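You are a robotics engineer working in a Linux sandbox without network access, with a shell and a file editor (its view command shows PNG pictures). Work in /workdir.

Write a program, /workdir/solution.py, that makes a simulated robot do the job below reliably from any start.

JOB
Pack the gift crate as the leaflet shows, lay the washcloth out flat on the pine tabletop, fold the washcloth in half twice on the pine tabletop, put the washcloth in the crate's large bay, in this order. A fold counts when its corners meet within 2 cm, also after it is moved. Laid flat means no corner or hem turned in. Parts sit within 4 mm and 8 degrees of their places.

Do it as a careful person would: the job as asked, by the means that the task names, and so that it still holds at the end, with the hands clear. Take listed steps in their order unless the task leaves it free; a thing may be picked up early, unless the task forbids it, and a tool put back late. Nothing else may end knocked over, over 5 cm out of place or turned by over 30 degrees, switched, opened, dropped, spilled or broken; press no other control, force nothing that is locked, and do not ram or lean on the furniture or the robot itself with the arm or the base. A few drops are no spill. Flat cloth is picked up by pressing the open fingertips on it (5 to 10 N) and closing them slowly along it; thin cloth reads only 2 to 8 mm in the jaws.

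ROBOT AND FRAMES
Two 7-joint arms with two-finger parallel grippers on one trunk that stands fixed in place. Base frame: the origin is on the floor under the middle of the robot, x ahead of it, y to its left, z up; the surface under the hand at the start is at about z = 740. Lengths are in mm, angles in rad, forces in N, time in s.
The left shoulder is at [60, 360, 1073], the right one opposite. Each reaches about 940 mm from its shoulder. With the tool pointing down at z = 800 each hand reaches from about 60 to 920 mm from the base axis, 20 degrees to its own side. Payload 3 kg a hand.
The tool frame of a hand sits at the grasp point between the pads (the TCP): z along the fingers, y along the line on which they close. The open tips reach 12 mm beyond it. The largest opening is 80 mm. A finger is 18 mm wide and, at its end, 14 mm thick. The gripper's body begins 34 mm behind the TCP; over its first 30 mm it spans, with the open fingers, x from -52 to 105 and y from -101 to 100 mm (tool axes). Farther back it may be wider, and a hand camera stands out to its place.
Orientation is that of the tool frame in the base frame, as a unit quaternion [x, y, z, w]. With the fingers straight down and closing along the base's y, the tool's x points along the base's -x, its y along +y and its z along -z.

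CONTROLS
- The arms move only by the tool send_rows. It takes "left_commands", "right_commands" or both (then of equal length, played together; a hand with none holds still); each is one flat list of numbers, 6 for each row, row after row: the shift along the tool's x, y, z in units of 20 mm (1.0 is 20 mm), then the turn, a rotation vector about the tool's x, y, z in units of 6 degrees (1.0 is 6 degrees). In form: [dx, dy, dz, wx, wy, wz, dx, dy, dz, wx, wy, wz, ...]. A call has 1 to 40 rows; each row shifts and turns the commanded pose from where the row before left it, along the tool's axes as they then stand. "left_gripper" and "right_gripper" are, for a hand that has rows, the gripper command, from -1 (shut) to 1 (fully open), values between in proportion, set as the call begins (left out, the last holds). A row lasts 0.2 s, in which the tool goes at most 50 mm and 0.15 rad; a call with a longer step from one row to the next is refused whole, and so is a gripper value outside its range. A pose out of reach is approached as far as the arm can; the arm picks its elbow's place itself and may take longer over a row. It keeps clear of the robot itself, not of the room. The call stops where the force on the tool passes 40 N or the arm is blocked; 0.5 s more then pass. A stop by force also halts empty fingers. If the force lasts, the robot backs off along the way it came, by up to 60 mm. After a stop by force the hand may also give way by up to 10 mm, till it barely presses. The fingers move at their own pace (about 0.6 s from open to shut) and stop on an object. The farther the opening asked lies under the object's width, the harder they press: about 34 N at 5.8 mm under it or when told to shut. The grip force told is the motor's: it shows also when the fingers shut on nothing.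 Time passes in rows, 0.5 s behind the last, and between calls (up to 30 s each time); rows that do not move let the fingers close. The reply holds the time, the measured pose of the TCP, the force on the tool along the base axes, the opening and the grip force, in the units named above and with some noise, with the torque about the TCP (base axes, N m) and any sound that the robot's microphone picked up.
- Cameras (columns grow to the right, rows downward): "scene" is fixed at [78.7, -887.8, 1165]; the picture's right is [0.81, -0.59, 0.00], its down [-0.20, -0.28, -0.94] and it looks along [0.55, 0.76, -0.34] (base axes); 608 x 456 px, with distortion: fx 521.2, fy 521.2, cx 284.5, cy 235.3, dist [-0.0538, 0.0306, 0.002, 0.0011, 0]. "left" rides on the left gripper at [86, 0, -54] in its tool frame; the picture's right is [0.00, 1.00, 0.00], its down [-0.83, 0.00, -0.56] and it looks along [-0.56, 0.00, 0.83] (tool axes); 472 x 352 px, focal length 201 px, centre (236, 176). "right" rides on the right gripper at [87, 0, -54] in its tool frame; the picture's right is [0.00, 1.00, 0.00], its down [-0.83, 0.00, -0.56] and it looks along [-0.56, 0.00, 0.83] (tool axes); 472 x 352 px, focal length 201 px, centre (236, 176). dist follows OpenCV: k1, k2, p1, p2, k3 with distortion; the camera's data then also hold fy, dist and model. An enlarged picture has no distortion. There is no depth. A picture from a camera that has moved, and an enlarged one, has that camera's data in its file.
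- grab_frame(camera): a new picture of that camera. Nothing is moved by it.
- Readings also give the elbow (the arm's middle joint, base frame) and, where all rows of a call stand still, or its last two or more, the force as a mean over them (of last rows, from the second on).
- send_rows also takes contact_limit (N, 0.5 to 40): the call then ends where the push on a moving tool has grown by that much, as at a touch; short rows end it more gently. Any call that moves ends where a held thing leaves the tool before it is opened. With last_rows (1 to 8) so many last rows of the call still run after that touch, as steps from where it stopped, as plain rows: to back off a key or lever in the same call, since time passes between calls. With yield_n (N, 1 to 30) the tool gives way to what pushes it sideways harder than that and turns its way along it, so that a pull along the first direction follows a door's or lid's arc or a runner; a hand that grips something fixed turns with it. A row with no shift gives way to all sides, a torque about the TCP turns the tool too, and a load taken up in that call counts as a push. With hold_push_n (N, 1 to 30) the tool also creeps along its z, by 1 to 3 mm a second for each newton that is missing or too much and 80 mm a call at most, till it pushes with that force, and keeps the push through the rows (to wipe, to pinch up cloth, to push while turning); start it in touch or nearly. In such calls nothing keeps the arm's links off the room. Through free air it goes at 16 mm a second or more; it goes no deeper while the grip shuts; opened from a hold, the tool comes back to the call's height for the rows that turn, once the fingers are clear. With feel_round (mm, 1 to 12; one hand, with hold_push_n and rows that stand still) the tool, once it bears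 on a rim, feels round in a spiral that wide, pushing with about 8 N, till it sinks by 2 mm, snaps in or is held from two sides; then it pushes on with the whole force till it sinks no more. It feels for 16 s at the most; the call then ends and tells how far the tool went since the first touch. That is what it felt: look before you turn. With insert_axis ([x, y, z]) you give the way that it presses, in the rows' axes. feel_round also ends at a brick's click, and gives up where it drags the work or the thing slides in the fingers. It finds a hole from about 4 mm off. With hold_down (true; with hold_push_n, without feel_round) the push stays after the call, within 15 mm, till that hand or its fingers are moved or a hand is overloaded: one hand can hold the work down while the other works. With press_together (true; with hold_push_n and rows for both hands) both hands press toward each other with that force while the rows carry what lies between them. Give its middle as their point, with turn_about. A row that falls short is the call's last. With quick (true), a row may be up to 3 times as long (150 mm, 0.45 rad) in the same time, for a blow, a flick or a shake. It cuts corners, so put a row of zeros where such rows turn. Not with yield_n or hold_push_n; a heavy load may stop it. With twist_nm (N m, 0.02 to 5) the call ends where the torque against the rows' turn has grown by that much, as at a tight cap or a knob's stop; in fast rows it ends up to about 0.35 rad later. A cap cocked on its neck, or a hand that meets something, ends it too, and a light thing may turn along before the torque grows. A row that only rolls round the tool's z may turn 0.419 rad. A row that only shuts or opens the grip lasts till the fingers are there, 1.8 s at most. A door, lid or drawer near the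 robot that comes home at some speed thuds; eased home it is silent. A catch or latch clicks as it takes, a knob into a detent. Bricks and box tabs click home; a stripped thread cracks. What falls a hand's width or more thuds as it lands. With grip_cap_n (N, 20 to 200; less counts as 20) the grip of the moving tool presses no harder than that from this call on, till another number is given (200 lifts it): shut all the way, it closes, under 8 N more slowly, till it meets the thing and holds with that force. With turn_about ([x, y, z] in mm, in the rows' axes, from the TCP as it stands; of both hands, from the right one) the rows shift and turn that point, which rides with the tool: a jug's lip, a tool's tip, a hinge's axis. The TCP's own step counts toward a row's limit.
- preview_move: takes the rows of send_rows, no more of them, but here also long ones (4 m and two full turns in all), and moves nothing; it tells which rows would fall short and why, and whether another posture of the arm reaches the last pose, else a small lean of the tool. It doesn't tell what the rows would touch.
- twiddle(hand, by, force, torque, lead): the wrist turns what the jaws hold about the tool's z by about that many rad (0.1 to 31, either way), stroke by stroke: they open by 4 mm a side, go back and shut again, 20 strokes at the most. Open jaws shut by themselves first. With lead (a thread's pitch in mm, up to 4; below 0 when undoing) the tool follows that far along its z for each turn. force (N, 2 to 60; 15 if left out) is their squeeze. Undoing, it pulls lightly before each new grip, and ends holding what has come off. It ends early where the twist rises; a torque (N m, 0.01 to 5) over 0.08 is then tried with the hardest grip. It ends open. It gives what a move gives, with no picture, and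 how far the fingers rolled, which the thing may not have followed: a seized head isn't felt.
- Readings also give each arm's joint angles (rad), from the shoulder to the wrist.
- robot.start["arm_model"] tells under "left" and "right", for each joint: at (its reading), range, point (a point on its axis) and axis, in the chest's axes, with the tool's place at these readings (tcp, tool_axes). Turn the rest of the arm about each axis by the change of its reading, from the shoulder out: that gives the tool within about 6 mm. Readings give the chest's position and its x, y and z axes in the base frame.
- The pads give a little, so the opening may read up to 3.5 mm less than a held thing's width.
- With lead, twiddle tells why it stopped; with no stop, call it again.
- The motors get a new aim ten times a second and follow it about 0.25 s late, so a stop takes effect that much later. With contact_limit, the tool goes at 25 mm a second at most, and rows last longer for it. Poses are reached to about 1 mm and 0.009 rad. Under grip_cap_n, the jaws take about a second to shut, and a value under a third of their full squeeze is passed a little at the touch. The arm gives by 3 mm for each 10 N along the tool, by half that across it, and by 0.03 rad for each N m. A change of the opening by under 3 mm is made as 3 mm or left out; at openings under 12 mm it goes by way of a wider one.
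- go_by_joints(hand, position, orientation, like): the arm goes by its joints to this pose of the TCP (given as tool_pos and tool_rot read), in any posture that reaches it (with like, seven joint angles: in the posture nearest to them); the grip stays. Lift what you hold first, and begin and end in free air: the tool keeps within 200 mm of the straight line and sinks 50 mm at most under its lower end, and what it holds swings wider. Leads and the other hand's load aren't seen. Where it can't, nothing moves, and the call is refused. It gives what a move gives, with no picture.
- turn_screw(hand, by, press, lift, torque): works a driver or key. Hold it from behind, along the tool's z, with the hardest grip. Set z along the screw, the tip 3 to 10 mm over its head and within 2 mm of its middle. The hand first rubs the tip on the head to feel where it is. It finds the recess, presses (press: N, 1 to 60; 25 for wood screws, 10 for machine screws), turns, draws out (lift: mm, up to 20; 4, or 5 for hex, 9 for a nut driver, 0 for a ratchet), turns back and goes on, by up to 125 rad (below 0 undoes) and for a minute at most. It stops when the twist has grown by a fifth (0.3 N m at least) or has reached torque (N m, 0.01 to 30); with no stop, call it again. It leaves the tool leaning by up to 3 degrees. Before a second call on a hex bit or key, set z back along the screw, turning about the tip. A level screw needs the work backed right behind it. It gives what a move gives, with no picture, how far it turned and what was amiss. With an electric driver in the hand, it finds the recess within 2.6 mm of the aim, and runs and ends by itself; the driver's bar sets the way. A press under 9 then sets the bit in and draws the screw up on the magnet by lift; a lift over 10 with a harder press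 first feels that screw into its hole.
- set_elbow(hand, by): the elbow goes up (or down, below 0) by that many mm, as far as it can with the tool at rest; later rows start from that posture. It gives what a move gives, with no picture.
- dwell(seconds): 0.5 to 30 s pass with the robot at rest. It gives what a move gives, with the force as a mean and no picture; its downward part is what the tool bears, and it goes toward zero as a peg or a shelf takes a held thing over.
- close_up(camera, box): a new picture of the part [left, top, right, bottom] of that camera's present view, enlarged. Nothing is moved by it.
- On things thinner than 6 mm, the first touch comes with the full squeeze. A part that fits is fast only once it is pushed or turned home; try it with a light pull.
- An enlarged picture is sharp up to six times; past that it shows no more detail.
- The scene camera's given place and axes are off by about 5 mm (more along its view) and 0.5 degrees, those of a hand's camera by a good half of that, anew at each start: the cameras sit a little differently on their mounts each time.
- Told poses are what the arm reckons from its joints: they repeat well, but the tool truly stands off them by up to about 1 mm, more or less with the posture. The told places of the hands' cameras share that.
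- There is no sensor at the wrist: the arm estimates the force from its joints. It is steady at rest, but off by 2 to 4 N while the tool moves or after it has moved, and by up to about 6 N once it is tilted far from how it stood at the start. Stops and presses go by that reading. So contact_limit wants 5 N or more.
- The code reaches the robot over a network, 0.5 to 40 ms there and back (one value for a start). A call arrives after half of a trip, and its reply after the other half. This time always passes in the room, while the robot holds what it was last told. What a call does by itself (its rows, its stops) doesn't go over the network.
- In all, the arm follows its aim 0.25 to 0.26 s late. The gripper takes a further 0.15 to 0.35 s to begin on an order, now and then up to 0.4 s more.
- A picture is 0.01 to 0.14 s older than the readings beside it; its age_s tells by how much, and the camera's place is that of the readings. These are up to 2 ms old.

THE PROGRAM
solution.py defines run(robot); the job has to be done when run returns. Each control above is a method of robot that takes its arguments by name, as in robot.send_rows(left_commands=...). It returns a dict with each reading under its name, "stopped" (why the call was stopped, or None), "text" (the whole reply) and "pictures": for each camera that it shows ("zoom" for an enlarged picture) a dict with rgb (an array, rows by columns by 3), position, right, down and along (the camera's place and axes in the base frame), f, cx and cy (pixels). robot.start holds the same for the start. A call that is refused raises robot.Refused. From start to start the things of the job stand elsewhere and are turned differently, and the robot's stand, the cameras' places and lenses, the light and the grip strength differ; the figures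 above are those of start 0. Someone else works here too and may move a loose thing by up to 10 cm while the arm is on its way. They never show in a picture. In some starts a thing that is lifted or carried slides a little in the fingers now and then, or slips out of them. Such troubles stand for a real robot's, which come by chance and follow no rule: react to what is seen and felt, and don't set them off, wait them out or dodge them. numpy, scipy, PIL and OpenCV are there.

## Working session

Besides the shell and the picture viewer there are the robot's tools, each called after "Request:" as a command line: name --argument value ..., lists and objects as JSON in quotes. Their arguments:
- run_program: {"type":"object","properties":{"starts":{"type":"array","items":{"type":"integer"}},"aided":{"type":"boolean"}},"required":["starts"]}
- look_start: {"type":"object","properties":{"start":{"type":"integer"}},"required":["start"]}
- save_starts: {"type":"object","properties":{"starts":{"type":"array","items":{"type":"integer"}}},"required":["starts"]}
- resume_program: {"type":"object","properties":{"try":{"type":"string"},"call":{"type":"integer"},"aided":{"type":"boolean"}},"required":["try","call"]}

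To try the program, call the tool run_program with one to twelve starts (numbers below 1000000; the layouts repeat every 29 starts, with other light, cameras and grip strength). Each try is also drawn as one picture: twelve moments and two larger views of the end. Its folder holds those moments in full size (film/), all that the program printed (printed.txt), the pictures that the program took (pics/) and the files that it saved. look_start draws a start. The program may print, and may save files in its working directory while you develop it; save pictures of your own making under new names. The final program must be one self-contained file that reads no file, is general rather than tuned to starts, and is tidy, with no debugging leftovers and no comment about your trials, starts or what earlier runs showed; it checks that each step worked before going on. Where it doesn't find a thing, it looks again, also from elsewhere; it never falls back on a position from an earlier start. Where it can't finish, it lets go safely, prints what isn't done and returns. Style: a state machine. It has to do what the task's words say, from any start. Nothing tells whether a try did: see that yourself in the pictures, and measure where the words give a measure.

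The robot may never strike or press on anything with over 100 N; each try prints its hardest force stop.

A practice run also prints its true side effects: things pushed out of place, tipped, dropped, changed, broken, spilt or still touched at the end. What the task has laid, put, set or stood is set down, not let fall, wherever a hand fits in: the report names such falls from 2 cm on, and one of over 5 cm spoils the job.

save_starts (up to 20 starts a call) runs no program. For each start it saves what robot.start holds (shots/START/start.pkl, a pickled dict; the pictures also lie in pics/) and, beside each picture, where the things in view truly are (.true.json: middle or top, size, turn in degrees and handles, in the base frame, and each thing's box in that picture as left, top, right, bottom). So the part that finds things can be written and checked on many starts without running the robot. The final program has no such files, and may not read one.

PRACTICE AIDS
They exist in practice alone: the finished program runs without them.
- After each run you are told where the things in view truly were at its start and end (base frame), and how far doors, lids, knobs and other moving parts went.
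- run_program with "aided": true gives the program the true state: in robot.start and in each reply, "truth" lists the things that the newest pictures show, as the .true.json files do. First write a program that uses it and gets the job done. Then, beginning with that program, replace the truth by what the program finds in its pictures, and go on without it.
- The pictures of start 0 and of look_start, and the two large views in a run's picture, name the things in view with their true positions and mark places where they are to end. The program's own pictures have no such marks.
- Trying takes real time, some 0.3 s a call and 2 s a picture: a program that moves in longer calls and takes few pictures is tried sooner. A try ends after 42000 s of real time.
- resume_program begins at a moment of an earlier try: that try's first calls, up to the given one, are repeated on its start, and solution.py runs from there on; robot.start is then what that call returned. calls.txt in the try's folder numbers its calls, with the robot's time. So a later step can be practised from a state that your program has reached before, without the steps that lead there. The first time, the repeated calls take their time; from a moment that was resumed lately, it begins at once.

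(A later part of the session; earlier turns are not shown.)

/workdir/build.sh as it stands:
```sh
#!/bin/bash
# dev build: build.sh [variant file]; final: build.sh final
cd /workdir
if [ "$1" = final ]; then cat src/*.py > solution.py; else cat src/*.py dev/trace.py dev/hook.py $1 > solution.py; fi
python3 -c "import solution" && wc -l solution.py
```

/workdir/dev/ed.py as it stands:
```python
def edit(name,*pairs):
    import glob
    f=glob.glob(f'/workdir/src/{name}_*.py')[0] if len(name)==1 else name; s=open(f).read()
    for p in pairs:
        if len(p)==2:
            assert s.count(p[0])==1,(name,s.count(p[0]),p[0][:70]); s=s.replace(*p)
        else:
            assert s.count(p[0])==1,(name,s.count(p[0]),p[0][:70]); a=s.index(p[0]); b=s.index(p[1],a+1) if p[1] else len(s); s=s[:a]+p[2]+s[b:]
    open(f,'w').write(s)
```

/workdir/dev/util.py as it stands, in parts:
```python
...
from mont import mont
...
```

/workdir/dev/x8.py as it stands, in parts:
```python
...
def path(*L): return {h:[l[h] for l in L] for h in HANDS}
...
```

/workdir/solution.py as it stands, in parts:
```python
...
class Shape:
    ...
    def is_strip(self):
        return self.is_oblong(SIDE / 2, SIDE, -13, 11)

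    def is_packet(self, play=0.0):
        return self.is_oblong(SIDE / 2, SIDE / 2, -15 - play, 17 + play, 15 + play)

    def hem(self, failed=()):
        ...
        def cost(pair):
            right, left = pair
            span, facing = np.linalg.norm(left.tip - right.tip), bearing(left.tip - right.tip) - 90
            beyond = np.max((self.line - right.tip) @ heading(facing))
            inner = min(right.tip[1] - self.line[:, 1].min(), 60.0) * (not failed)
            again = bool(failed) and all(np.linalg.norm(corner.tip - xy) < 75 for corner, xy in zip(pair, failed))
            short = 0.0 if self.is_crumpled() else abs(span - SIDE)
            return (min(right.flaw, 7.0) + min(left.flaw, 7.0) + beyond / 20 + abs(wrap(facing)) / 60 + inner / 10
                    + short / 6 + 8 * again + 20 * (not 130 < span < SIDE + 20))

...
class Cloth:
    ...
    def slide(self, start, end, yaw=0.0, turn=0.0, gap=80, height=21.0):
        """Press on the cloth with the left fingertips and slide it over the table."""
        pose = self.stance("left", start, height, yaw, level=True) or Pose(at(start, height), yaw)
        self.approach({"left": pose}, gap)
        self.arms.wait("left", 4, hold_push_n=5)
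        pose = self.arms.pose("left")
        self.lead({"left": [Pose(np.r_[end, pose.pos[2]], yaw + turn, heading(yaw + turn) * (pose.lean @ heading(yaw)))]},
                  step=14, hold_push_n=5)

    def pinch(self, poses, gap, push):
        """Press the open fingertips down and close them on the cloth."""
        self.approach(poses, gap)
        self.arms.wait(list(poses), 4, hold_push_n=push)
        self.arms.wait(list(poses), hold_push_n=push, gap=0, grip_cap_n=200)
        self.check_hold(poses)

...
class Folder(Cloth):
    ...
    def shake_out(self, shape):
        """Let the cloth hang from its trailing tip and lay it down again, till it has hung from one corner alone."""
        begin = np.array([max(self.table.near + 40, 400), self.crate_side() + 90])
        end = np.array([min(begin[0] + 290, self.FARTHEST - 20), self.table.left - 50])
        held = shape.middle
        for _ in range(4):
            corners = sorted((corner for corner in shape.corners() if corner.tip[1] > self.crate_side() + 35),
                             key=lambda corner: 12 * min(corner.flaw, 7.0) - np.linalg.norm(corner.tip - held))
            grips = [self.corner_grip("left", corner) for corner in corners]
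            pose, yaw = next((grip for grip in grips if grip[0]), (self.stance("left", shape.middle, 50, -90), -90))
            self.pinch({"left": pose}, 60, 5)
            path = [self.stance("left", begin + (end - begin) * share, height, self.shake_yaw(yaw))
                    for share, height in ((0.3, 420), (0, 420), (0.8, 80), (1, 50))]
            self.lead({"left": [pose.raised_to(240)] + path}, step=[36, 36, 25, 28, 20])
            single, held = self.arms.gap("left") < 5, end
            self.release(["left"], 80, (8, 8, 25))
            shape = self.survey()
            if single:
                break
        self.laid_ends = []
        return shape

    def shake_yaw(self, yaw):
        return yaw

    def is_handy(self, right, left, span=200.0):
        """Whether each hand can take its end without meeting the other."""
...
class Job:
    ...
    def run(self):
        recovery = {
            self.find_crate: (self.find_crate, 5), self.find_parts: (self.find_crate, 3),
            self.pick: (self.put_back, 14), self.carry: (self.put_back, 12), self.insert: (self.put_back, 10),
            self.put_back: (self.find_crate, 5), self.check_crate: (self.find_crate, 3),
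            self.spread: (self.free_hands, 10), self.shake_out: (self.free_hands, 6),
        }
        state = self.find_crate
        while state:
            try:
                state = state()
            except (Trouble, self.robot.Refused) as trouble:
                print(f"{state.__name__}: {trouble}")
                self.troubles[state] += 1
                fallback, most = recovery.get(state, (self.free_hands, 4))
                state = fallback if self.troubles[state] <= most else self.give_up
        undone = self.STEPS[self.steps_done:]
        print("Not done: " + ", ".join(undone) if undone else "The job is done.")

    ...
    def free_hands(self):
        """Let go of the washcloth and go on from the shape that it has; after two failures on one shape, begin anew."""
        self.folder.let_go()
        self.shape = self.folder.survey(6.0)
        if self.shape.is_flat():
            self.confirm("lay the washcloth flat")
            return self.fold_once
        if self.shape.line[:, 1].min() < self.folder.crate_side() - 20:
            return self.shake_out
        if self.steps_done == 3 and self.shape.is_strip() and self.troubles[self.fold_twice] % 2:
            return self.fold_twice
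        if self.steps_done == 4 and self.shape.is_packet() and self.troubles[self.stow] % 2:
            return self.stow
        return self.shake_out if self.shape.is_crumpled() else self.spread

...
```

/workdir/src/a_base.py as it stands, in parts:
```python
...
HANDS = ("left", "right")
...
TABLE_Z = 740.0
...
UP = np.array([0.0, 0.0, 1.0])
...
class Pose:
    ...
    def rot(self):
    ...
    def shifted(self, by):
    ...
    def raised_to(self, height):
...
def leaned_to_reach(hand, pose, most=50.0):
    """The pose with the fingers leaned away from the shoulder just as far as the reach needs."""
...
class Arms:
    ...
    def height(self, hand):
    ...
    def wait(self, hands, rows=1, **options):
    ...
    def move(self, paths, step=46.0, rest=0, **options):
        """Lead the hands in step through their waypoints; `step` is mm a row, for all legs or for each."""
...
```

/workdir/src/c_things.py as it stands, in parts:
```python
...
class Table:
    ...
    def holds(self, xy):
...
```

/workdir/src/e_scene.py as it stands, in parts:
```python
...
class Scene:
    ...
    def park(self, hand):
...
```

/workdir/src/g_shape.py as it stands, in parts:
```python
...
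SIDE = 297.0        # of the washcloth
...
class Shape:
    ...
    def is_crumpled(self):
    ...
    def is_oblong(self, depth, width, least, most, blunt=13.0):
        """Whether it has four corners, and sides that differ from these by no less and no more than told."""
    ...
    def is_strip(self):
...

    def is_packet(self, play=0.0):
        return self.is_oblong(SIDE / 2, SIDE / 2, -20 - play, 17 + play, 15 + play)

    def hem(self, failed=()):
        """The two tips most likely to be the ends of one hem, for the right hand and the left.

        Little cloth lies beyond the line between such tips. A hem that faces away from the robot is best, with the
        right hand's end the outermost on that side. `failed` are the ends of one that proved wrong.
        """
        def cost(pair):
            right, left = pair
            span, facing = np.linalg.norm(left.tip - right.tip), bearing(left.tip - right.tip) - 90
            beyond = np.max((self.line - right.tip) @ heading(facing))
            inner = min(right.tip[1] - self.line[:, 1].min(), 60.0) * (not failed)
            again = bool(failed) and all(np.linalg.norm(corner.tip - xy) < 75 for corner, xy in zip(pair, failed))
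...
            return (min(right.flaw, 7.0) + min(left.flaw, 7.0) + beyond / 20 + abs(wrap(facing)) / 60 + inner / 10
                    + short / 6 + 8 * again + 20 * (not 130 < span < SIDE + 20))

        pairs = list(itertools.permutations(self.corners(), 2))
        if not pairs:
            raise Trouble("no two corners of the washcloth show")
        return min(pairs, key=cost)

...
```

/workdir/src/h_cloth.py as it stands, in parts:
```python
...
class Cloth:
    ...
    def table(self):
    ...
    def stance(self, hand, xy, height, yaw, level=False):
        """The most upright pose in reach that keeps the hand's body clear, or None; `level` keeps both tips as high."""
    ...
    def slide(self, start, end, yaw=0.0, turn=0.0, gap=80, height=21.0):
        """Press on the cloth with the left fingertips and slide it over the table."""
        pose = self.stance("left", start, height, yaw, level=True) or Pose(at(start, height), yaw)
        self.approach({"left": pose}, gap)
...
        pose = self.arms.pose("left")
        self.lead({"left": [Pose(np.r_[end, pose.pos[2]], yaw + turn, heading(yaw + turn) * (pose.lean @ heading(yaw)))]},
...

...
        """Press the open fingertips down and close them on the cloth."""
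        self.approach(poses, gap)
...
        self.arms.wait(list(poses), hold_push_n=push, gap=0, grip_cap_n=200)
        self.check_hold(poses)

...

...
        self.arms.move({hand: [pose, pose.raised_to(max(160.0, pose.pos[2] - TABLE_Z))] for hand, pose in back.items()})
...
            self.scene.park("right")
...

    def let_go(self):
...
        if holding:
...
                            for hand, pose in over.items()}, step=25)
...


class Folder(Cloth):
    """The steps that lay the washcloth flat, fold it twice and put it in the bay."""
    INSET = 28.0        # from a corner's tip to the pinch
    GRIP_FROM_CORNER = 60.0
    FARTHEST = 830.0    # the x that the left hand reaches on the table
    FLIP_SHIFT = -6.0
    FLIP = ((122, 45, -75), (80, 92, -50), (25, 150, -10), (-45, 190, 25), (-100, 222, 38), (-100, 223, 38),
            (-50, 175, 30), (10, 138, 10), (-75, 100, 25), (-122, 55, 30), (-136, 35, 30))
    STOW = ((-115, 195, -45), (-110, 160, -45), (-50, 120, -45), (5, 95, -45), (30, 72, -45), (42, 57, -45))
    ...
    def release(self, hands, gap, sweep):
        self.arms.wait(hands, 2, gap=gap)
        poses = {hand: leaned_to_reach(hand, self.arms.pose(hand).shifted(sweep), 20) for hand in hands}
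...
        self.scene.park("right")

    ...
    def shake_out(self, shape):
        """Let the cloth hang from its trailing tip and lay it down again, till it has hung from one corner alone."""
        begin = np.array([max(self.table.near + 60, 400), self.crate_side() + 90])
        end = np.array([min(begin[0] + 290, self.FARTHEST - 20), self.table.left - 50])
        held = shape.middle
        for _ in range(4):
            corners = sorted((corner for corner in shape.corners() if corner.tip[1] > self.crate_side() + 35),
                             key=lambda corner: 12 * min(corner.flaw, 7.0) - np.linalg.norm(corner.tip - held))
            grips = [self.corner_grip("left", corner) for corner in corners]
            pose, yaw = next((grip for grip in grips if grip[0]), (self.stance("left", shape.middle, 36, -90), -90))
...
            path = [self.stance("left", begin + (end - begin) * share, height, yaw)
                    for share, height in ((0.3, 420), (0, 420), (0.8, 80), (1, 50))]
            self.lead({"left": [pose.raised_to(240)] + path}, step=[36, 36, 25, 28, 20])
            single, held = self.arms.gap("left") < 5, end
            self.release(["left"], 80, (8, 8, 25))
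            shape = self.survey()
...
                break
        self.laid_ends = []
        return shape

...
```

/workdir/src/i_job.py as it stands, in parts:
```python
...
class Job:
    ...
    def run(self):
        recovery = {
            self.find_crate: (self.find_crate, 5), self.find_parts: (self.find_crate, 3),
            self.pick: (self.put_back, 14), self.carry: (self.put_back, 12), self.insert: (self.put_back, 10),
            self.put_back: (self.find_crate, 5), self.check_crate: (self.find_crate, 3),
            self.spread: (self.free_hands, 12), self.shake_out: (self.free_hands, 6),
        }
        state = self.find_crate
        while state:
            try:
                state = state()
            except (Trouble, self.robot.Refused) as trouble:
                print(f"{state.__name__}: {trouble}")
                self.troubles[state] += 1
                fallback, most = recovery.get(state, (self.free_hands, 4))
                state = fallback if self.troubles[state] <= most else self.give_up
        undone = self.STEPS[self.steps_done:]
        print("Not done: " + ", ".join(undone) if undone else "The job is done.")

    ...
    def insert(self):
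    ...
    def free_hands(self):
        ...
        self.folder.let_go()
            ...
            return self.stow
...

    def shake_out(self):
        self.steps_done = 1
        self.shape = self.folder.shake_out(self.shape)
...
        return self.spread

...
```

View /workdir/tmp/a.png

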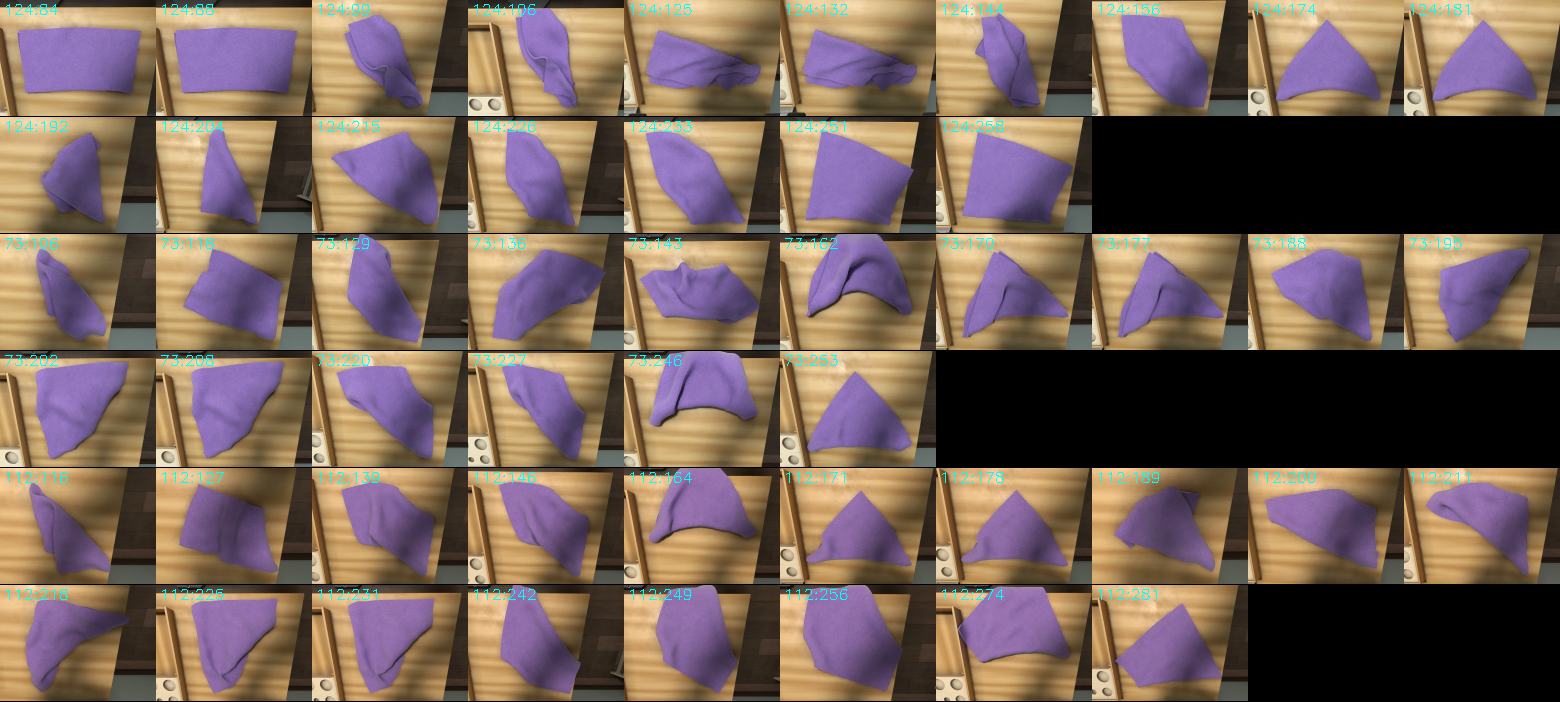

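```bash
cd /workdir; cat > /tmp/e1.py <<'E'
import sys; sys.path.insert(0,'dev')
from ed import edit
edit('g',
('''short = 0.0 if self.is_crumpled() else abs(span - SIDE)''','''short = 0.0 if self.is_crumpled() and not failed else abs(span - SIDE)'''),
('''        return self.is_oblong(SIDE / 2, SIDE, -13, 11)''','''        return self.is_oblong(SIDE / 2, SIDE, -26, 13, 19)      # the crease's ends may curl up'''),
('''-15 - play, 17 + play, 15 + play''','''-20 - play, 17 + play, 15 + play'''),
('''        return min(pairs, key=cost)''','''        return min(pairs, key=cost)

    def shows_whole_hem(self, failed):
        right, left = self.hem(failed)
        return abs(np.linalg.norm(left.tip - right.tip) - SIDE) < 30 and self.area > 0.42 * SIDE ** 2'''),
)
edit('h',
('''        self.arms.wait("left", 4, hold_push_n=5)''','''        self.arms.wait("left", 4, hold_push_n=7)'''),
('''step=14, hold_push_n=5)''','''step=14, hold_push_n=7)'''),
('''    def pinch(self, poses, gap, push):''','''    def pinch(self, poses, gap, push, rows=4):'''),
('''self.arms.wait(list(poses), 4, hold_push_n=push)''','''self.arms.wait(list(poses), rows, hold_push_n=push)'''),
('''    def let_go(self):''','''class Folder''','''    def withdraw(self, hands):
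        """Open the hands and take them clear."""
        self.arms.wait(hands, 2, gap=60)
        back = {hand: self.arms.pose(hand).shifted(-30 * self.arms.pose(hand).rot[:, 2]) for hand in hands}
        self.arms.move({hand: [pose, pose.raised_to(max(160.0, pose.pos[2] - TABLE_Z))] for hand, pose in back.items()})
        if "right" in hands:
            self.scene.park("right")
        elif self.holds("right"):
            self.arms.move({"left": self.arms.pose("left").shifted((0, 120))})

    def let_go(self):
        """Lower what the hands still hold onto the table, and take them clear."""
        holding = [hand for hand in HANDS if self.holds(hand) and self.arms.height(hand) > 70]
        if len(holding) < 2:
            self.withdraw([hand for hand in HANDS if hand not in holding])
        if holding:
            aside = 0.0 if "right" in holding else self.table.left - 200 - self.arms.pose("left").pos[1]
            over = {hand: self.arms.pose(hand).raised_to(max(250.0, self.arms.height(hand))) for hand in holding}
            ahead = max(self.table.near + 150, 560.0)
            self.arms.move({hand: [pose, pose.shifted((0, aside)),
                                   self.stance(hand, (ahead, pose.pos[1] + aside), 55, pose.yaw) or pose.raised_to(70)]
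                            for hand, pose in over.items()}, step=25)
            self.withdraw(holding)


'''),
('''(self.stance("left", shape.middle, 50, -90), -90))
            self.pinch({"left": pose}, 60, 5)''','''(self.stance("left", shape.middle, 36, -90), -90))
            self.pinch({"left": pose}, 66, 6, 12)'''),
('''self.shake_yaw(yaw))''','''yaw)'''),
('''    def shake_yaw(self, yaw):
        return yaw

''',''),
('''            if single:
                break''','''            if single and np.linalg.norm(shape.line - end, axis=1).max() > 1.1 * SIDE:
                break'''),
('''begin = np.array([max(self.table.near + 40, 400), self''','''begin = np.array([max(self.table.near + 60, 400), self'''),
)
edit('i',
('''        return self.shake_out if self.shape.is_crumpled() else self.spread''',
'''        hopeful = self.troubles[self.spread] % 2 and self.shape.shows_whole_hem(self.folder.laid_ends)
        return self.spread if hopeful or not self.shape.is_crumpled() else self.shake_out'''),
('''        self.shape = self.folder.shake_out(self.shape)
''','''        self.shape = self.folder.shake_out(self.shape)
        self.troubles[self.spread] += self.troubles[self.spread] % 2
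'''),
('self.spread: (self.free_hands, 10)','self.spread: (self.free_hands, 12)'),
)
edit('h',
('''        poses = {hand: leaned_to_reach(hand, self.arms.pose(hand).shifted(sweep), 20) for hand in hands}
        self.arms.move({hand: [pose, pose.raised_to(160)] for hand, pose in poses.items()}, step=[15, 40])''',
'''        poses = {hand: leaned_to_reach(hand, self.arms.pose(hand).shifted(sweep), 20) for hand in hands}
        dips = {hand: UP * 0.6 * gap * abs(pose.rot[2, 1]) for hand, pose in poses.items()}     # of the lower fingertip
        self.arms.move({hand: [self.arms.pose(hand).shifted(dips[hand] / 2), pose.shifted(dips[hand]), pose.raised_to(160)]
                        for hand, pose in poses.items()}, step=[15, 15, 40])'''))
E
python3 /tmp/e1.py; python3 dev/dry.py 15; ./build.sh final; cat src/c_things.py
```

```text
15 [797.5 140. ] The job is done.
   t383 cpu19 
1939 solution.py


# ---------------------------------------------------------------- bodies that may be in the way

class Solid:
    """An upright box on the table, with its corners rounded and its top domed as far as told."""

    def __init__(self, spot, middle, half, top, rounding=0.0, dome=0.0):
        self.spot, self.middle, self.half, self.top, self.rounding, self.dome = spot, middle, half, top, rounding, dome

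    def distance(self, points):
        own = own_frame(points, self.spot)
        aside = box_distance(own[..., :2] - self.middle, self.half, self.rounding) + self.dome
        above = own[..., 2] - self.top + self.dome
        return np.hypot(np.maximum(aside, 0), np.maximum(above, 0)) + np.minimum(np.maximum(aside, above), 0) - self.dome


class Table:
    """The tabletop, by its near, right and left edges."""

    def __init__(self, near, right, left):
        self.near, self.right, self.left = near, right, left

    def distance(self, points):
        return points[..., 2] - TABLE_Z

    def holds(self, xy):
        return (xy[..., 0] > self.near) & (xy[..., 1] > self.right) & (xy[..., 1] < self.left)


class Leaflet:
    """The sheet that leans back behind the crate."""
    SLANT, HEIGHT = 0.506, 265.0

    def __init__(self, foot, left_end):
        self.foot, self.left_end = foot, left_end

    def distance(self, points):
        height = points[..., 2] - TABLE_Z
        before = (self.foot + self.SLANT * height - points[..., 0]) / np.hypot(1, self.SLANT)
        return np.maximum.reduce([before, points[..., 1] - self.left_end, height - self.HEIGHT])


class Gripper:
    """A hand as boxes in its tool frame: three for each finger, then body, camera, camera arm and wrist."""

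    def __init__(self, pose, gap):
        finger = np.array([[(-9, 0, -7), (9, 14.5, TIP)], [(-10, 4, -20), (10, 21, -7)], [(-11, 4, -34), (11, 27, -20)]])
        finger += [0, gap / 2, 0]
        rest = [[(-45, -102, -126), (36, 102, -34)], [(67, -17, -73), (105, 17, -35)],
                [(30, -8, -100), (70, 8, -55)], [(-60, -60, -260), (60, 60, -126)]]
        self.pose, self.boxes = pose, np.sort(np.vstack([finger, finger * [1, -1, 1], rest]), 1)

    def distance(self, points):
        own = (points - self.pose.pos) @ self.pose.rot
        return np.min([box_distance(own - box.mean(0), (box[1] - box[0]) / 2) for box in self.boxes], 0)

    def skin(self):
        """Points all over the hand, in the tool frame."""
        points = []
        for low, high in self.boxes:
            spacing = min(high - low) / 3.5
            inside = np.array(list(itertools.product(*(np.linspace(a, b, int((b - a) / spacing) + 2)
                                                       for a, b in zip(low, high)))))
            points.append(inside[np.any((inside == low)[:, :2], 1) | np.any(inside == high, 1)])
        return np.vstack(points)


def clearance(points, bodies):
    return np.min([body.distance(points) for body in bodies], 0)


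def in_sight(view, outline, spot, bodies):
    """The strokes of an outline that none of the bodies hides."""
    if not bodies:
        return outline
    points = placed(outline.mean(1), spot)
    back = view.pos - points
    far = np.linalg.norm(back, axis=1, keepdims=True)
    shares = (4.0 + np.linspace(0, 1, 40) * np.minimum(far - 44.0, 160.0)) / far
    return outline[clearance(points[:, None] + back[:, None] * shares[..., None], bodies).min(1) > 1.0]


# ---------------------------------------------------------------- the parts

class Part:
    """A thing to be packed. Its own frame stands in the middle of its foot."""
    grips = ()          # (yaw of the hand from the part's, width in the jaws, cost)
    yaws = (0.0,)       # the turns to try when looking for it
    mouth = 35.0        # height at which its place in the crate begins
    grip_aside = 0.0    # how far from its middle, toward the hand's camera, it is gripped
    swatches = ()       # (colour, point at which it shows from any side)
    pitches = 0.0, -10.0, 10.0, -20.0, 20.0, -30.0, -40.0      # of the hand that grips it
    sure_score = 0.72   # of its pattern
    detour = 0.0, 0.0   # how far from its seat it is held to be looked at

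    def __init__(self, name, seat):
        self.name, self.seat = name, np.array(seat, float)
        self.spot, self.packed = None, False

    def find(self, views, palettes, grid, floor, likelihood):
        """How surely (1 is sure) and where the part's colours show best on the grid."""
        layers = [(mosaic(views, [palette[colour] for palette in palettes], grid.level(floor + height)), weights)
                  for height, colour, weights in self.pattern()]
        found, score = match(grid, layers, self.radius + 14, self.yaws, likelihood)
        return score / self.sure_score, np.r_[found, floor]

    def shows_at(self, view, palette, spot):
        """How well the part's colours show at the spot, from 0 to 1."""
        return np.mean([view.sample(placed(ring(point[:2], 3.0, point[2], 6), spot), palette[colour])
                        for colour, point in self.swatches] or 1.0)

    def sight(self, view, spot, bodies=()):
        return view, tones(view), in_sight(view, self.outline(own_frame(view.pos, spot)), spot, bodies)

    def measure(self, views, spot, bodies=(), reaches=(5.0, 2.5, 1.2)):
        leeway = (8.0, 8.0, 10.0 if len(self.yaws) > 1 else 1e-3)
        return fit_spot([self.sight(view, spot, bodies) for view in views], spot, reaches, leeway)

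    def hull(self, margin=0.0):
        """Points round its foot and its top."""
        return np.vstack([strokes(rectangle((0, 0), np.add(self.half, margin), height), 8.0, closed=True)[:, 0]
                          for height in (0, self.height)])


class RoundPart(Part):
    barrels = ()        # (radius, from, to) of its upright walls
    marks = ()          # (radius, height) of the lines that run round it

    @property
    def half(self):
        return self.radius, self.radius

    @property
    def grips(self):
        return [(yaw, 2 * self.radius, 0.0) for yaw in range(0, 360, 15)]

    def solids(self, spot):
        return [Solid(spot, (0, 0), (radius, radius), top, radius) for radius, _, top in self.barrels]

    def outline(self, eye):
        toward, far = bearing(eye), np.linalg.norm(eye[:2])
        lines = [ring((0, 0), self.barrels[-1][0] - 0.3, self.height, 20)]
        if far > 2 * self.radius:
            lines += [ring((0, 0), radius, height, 10, toward - 65, 130) for radius, height in self.marks]
            for (radius, low, high), side in itertools.product(self.barrels, (-1, 1)):
                flank = radius * heading(toward + side * np.degrees(np.arccos(radius / far)))
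                lines.append(strokes([np.r_[flank, low], np.r_[flank, high]], 5.0, trim=2.0))
        return np.vstack(lines)


class Bottle(RoundPart):
    radius, height, grip_height = 17.0, 84.0, 54.0
    barrels = (17.0, 0.0, 60.0), (11.2, 70.0, 84.0)
    marks = (17.0, 0.5), (17.0, 14.0), (17.0, 48.0)
    swatches = [("white", (0, 0, 83))] * 2 + [("orange", np.r_[13 * heading(turn), 58]) for turn in range(0, 360, 90)]

    def pattern(self):
        return (84, "white", disc(0, 9, 0.6)), (84, "white", disc(15, 20, -0.4)), (62, "orange", disc(11, 16, 0.6))


class Balm(RoundPart):
    radius, height, grip_height = 9.7, 58.0, 46.0
    barrels = (9.5, 0.0, 32.0), (9.7, 32.0, 58.0)
    marks = (9.5, 0.3), (9.7, 32.0)
    swatches = ("white", (0, 0, 56)), ("red", (0, 0, 8))

    def pattern(self):
        return ((58, "white", disc(0, 8, 0.8)), (58, "white", disc(13, 19, -0.8)), (8, "red", disc(0, 9, 0.6)),
                (50, "orange", disc(11, 18, -0.6)))


class Ball(RoundPart):
    radius, height, grip_height = 24.0, 51.0, 31.5

    def __init__(self, colour, seat):
        super().__init__(colour + " ball", seat)
        self.colour = colour
        self.swatches = [(colour, np.r_[12 * heading(turn), 28]) for turn in range(0, 360, 90)]

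    def pattern(self):
        return (25.5, self.colour, disc(0, 21, 1.0)), (25.5, self.colour, disc(28, 36, -0.8))

    def solids(self, spot):
        return [Solid(spot, (0, 0), self.half, self.height, self.radius, 23.0)]

    def outline(self, eye):
        middle = UP * self.height / 2
        back, far = unit(eye - middle), np.linalg.norm(eye - middle)
        aside = unit(np.cross(UP + [1e-3, 0, 0], back))
        circle = ring((0, 0), self.radius * np.sqrt(1 - (self.radius / far) ** 2), self.radius ** 2 / far, 36)
        return middle + circle @ np.array([aside, np.cross(back, aside), back])


class Soap(Part):
    half, radius, height, grip_height = (28.0, 12.0), 30.0, 40.0, 34.0
    grips = (0, 24.0, 0.0), (180, 24.0, 0.0), (90, 56.0, 4.0), (270, 56.0, 4.0)
    yaws = tuple(range(0, 180, 10))
    swatches = ("pale", (-21, 0, 38)), ("pale", (21, 0, 38))
    sure_score = 0.55
    BAND, EDGE = 12.0, 3.0

    def pattern(self):
        return ((40, "pale", patch((26, 10), 0, (-99, 0), 1.85)), (40, "pale", patch((10, 10), 0, (-99, 0), -1.3)),
                (40, "pale", patch(self.half, 0, (2, 8), -0.7)))

    def solids(self, spot):
        return [Solid(spot, (0, 0), self.half, self.height, self.EDGE)]

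    def outline(self, eye):
        core = np.vstack([rectangle((0, 0), np.subtract(self.half, self.EDGE), height)
                          for height in (self.EDGE, self.height - self.EDGE)])
        lines = [silhouette(core, eye, self.EDGE)]
        face = np.sign(eye[1]) * self.half[1]
        for x in (-self.BAND, self.BAND):
            lines.append(strokes([(x, -10, self.height), (x, 10, self.height)], 2.5))
            if abs(eye[1]) > 0.3 * eye[2]:
                lines.append(strokes([(x, face, 3), (x, face, self.height - 3)]))
        return np.vstack(lines)


class Divider(Part):
    half, radius, height, grip_height = (97.0, 2.5), 97.0, 52.0, 46.0
    grips = (0, 5.0, 0.0), (180, 5.0, 0.0)
    yaws = tuple(range(-90, 90, 3))
    mouth, grip_aside = 40.0, 13.0
    pitches = 0.0, -10.0, 10.0, -20.0
    sure_score, detour = 0.3, (64.0, 30.0)
    GLARE = 1.6         # by so much a bright ground eats into its dark end
    REST = 5.0          # how high its rest holds it
    SHOULDER = 35.0
    PROFILE = (97, 0), (97, SHOULDER), (38, SHOULDER), (26, 52), (-26, 52), (-38, SHOULDER), (-97, SHOULDER), (-97, 0)

    def pattern(self):
        return ((12, "brown", patch((96, 2), 0, (-99, 0), 0.3)), (27, "brown", patch((96, 2), 0, (-99, 0), 0.5)),
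                (47, "brown", patch((30, 2), 0, (-99, 0), 0.2)), (16, "brown", patch((85, 12), 0, (15, 23), -0.7)))

    def solids(self, spot):
        return [Solid(spot, (0, 0), (half, 2.5), top) for half, top in ((97, self.SHOULDER), (36, 44), (30, 52))]

    def outline(self, eye):
        """From the side its near face shows; from above, both edges of the near shoulder and of the tab."""
        def face(y, profile):
            return strokes([(x, y, z) for x, z in profile], trim=1.5)

        if abs(eye[1]) > 0.1 * eye[2]:
            return face(2.5 * np.sign(eye[1]), self.PROFILE)
        profile = np.array(self.PROFILE) * [np.sign(eye[0]), 1]
        return np.vstack([face(y, level) for y in (-2.5, 2.5) for level in (profile[1:3], profile[3:5])])

    def end_offset(self, view, place, side):
        """How far along and across the end under the camera stands off where `place` puts it, on a bright ground."""
        grid = Grid((self.half[0] - 24, -9), (self.half[0] + 12, 9), 0.1)
        foot, top = (place(np.dstack([grid.xy * [side, 1], np.full(grid.xy.shape[:2], height)]))
                     for height in (0.0, self.SHOULDER))
        shade = tones(view, 1.0) @ np.float32([0.3, -0.5, 1])
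        rise = ndimage.gaussian_filter1d(view.sample(top[:100], shade).mean(0), 3.0, order=1)
        thick = int(2 * self.half[1] / grid.step)
        first = np.argmax(rise[thick:] - rise[:-thick])
        outermost = min(foot, top, key=lambda points: view.pixels(points[240, first])[1])[:, first + 10:first + thick - 10]
        rise = ndimage.gaussian_filter1d(view.sample(outermost, shade).mean(1), 4.0, order=1)
        rise *= view.shows(outermost[:, 0], 1.0)
        if rise.max() < 0.008:
            raise Trouble("the divider's end does not show")
        return (grid.xy[np.argmax(rise), first + thick // 2] - [self.half[0] - self.GLARE, 0]) * [side, 1]


def silhouette(corners, eye, rounding):
    """The outline of a convex body with rounded edges, from the corners of its core."""
    flat = (corners[:, :2] - eye[:2]) / (eye[2] - corners[:, 2:])
    line = strokes(corners[cv2.convexHull(flat.astype(np.float32), returnPoints=False)[:, 0]], closed=True)
    outward = np.cross(line[:, 1] - line[:, 0], eye - line[:, 0])
    return line + rounding * (outward / np.linalg.norm(outward, axis=1, keepdims=True))[:, None]


def leaflet_parts():
    """The parts in the leaflet's order, each with its seat in the crate's frame (x, y, yaw, height of its foot)."""
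    return [Divider("divider", (32, 0, 90, 5.5)),
            Soap("soap", (128, -52, 90, 24)), Balm("lip balm", (128, 16, 0, 24)), Bottle("bottle", (128, 66, 0, 24)),
            Ball("blue", (68, 0, 0, 24)), Ball("green", (68, -63, 0, 24)), Ball("pink", (68, 63, 0, 24))]


# ---------------------------------------------------------------- the crate

class Crate:
    """The crate with its white insert; x runs from the large bay to the insert."""
    HALF, INNER, RIM, FLOOR, INSERT = (164.0, 104.0), (158.0, 98.0), 40.0, 5.0, 35.0
    BAY, BAY_HALF = (-64.5, 0.0), (92.5, 97.0)
    POCKETS = {Soap: ((13.0, 29.0), 0.0), Balm: ((10.5, 10.5), 10.5), Bottle: ((18.0, 18.0), 18.0),
               Ball: ((21.25, 21.25), 21.25)}

    def __init__(self, parts):
        self.parts, self.spot = parts, None

    def pockets(self):
        """Middle, half size and rounding of the pockets that are still empty."""
        return [(part.seat[:2], *self.POCKETS[type(part)]) for part in self.parts
                if type(part) in self.POCKETS and not part.packed]

    def spot_of(self, seat):
        return np.r_[placed(np.r_[seat[:2], 0.0], self.spot)[:2], self.spot[2] + seat[2], seat[3]]

    def insert_hull(self):
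        return placed(rectangle((92, 0), (76, 108), self.RIM), self.spot)

    def solids(self):
        walls = [((x, 0), (3, 104)) for x in (-161, 161)] + [((0, y), (164, 3)) for y in (-101, 101)]
        return ([Solid(self.spot, middle, half, self.RIM) for middle, half in walls]
                + [Solid(self.spot, (99, 0), (60, 98), self.INSERT)]
                + [Solid(self.spot, (32, y), (7.5, 3.5), 38.0) for y in (-94.5, 94.5)])

    def contents(self):
        return [solid for part in self.parts if part.packed for solid in part.solids(self.spot_of(part.seat))]

    def find(self, view, grid):
        """Where the insert shows best on the grid, or None."""
        points = grid.level(self.INSERT)
        shown = (view.shows(points, 2.0) & ~view.behind_fingers(points))[..., None]
        tone = view.sample(points, tones(view))
        rims, rand = edge_directions(tone[..., 0], 0.01) * shown, edge_directions(-tone[..., 2], 0.02) * shown

        def across(shapes, axis):
            def weights(xy):
                distance = np.min([box_distance(xy - middle, half, rounding) for middle, half, rounding in shapes], 0)
                near = np.exp(-0.5 * (distance / grid.step) ** 2)
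                return near * np.gradient(distance, grid.step, axis=axis) / near.sum()
            return weights

        pairs = [(rand, [((98, 0), (58, 96), 0.0)])] + ([(rims, self.pockets())] if self.pockets() else [])
        layers = [(np.float32(edges[..., axis]), across(shapes, axis)) for edges, shapes in pairs for axis in (0, 1)]
        found, score = match(grid, layers, 190.0, np.arange(-30.0, 31.0, 2.0))
        return np.r_[found, 0.0] if score > 0.2 * len(pairs) else None

    def sight(self, view, spot, bodies=()):
        """The edges at which a bright top meets a darker wall or pocket."""
        lines = [ring(middle, rounding, self.INSERT, int(1.4 * rounding)) if rounding
                 else strokes(rectangle(middle, half, self.INSERT), closed=True, trim=2.0)
                 for middle, half, rounding in self.pockets()]
        walls = np.vstack([strokes(rectangle((0, 0), self.INNER, self.RIM - 0.3), 10.0, closed=True, trim=4.0),
                           strokes(rectangle((0, 0), self.HALF, self.RIM - 0.3)[::-1], 10.0, closed=True, trim=4.0)])
        back = own_frame(view.pos, spot) - walls[:, 0]
        along = (walls[:, 1] - walls[:, 0]) / np.linalg.norm(walls[:, 1] - walls[:, 0], axis=1, keepdims=True)
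        lines.append(walls[np.cross(along, back)[:, 2] > 0.25 * back[:, 2]])
        return view, brightness(view), in_sight(view, np.vstack(lines), spot, bodies)

    def measure(self, view, screens, reach):
        """Its spot, from its own edges and those of the packed parts; screens(part) are what may hide that part."""
        sights = [self.sight(view, self.spot, screens(None))]
        for part in self.parts[1:]:
            if part.packed:
                _, image, outline = part.sight(view, self.spot_of(part.seat), screens(part) + self.solids())
                sights.append((view, image, placed(outline, part.seat) - UP * TABLE_Z))
        return fit_spot(sights, self.spot, (reach, 0.6 * reach, 1.5), np.multiply((0.4, 0.4, 0.08), reach))

    def calibrate(self, views, bodies):
        """From views all round the insert: the crate's spot, the camera's error on its mount, and the fit's share."""
        def place(trial, view, own):
            view.correct(trial[3:])
            return placed(own, np.r_[trial[:3], 0.0])

        sights = [self.sight(view, self.spot, own) for view, own in zip(views, bodies)]
        found, share = fit_outline(sights, place, np.r_[self.spot[:3], np.zeros(6)], (10, 10, 6, 4, 2, 1.2, 1.2),
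                                   np.r_[30.0, 30.0, 10.0, [5.0] * 3, [0.01] * 3])
        return np.r_[found[:3], 0.0], found[3:], share
```

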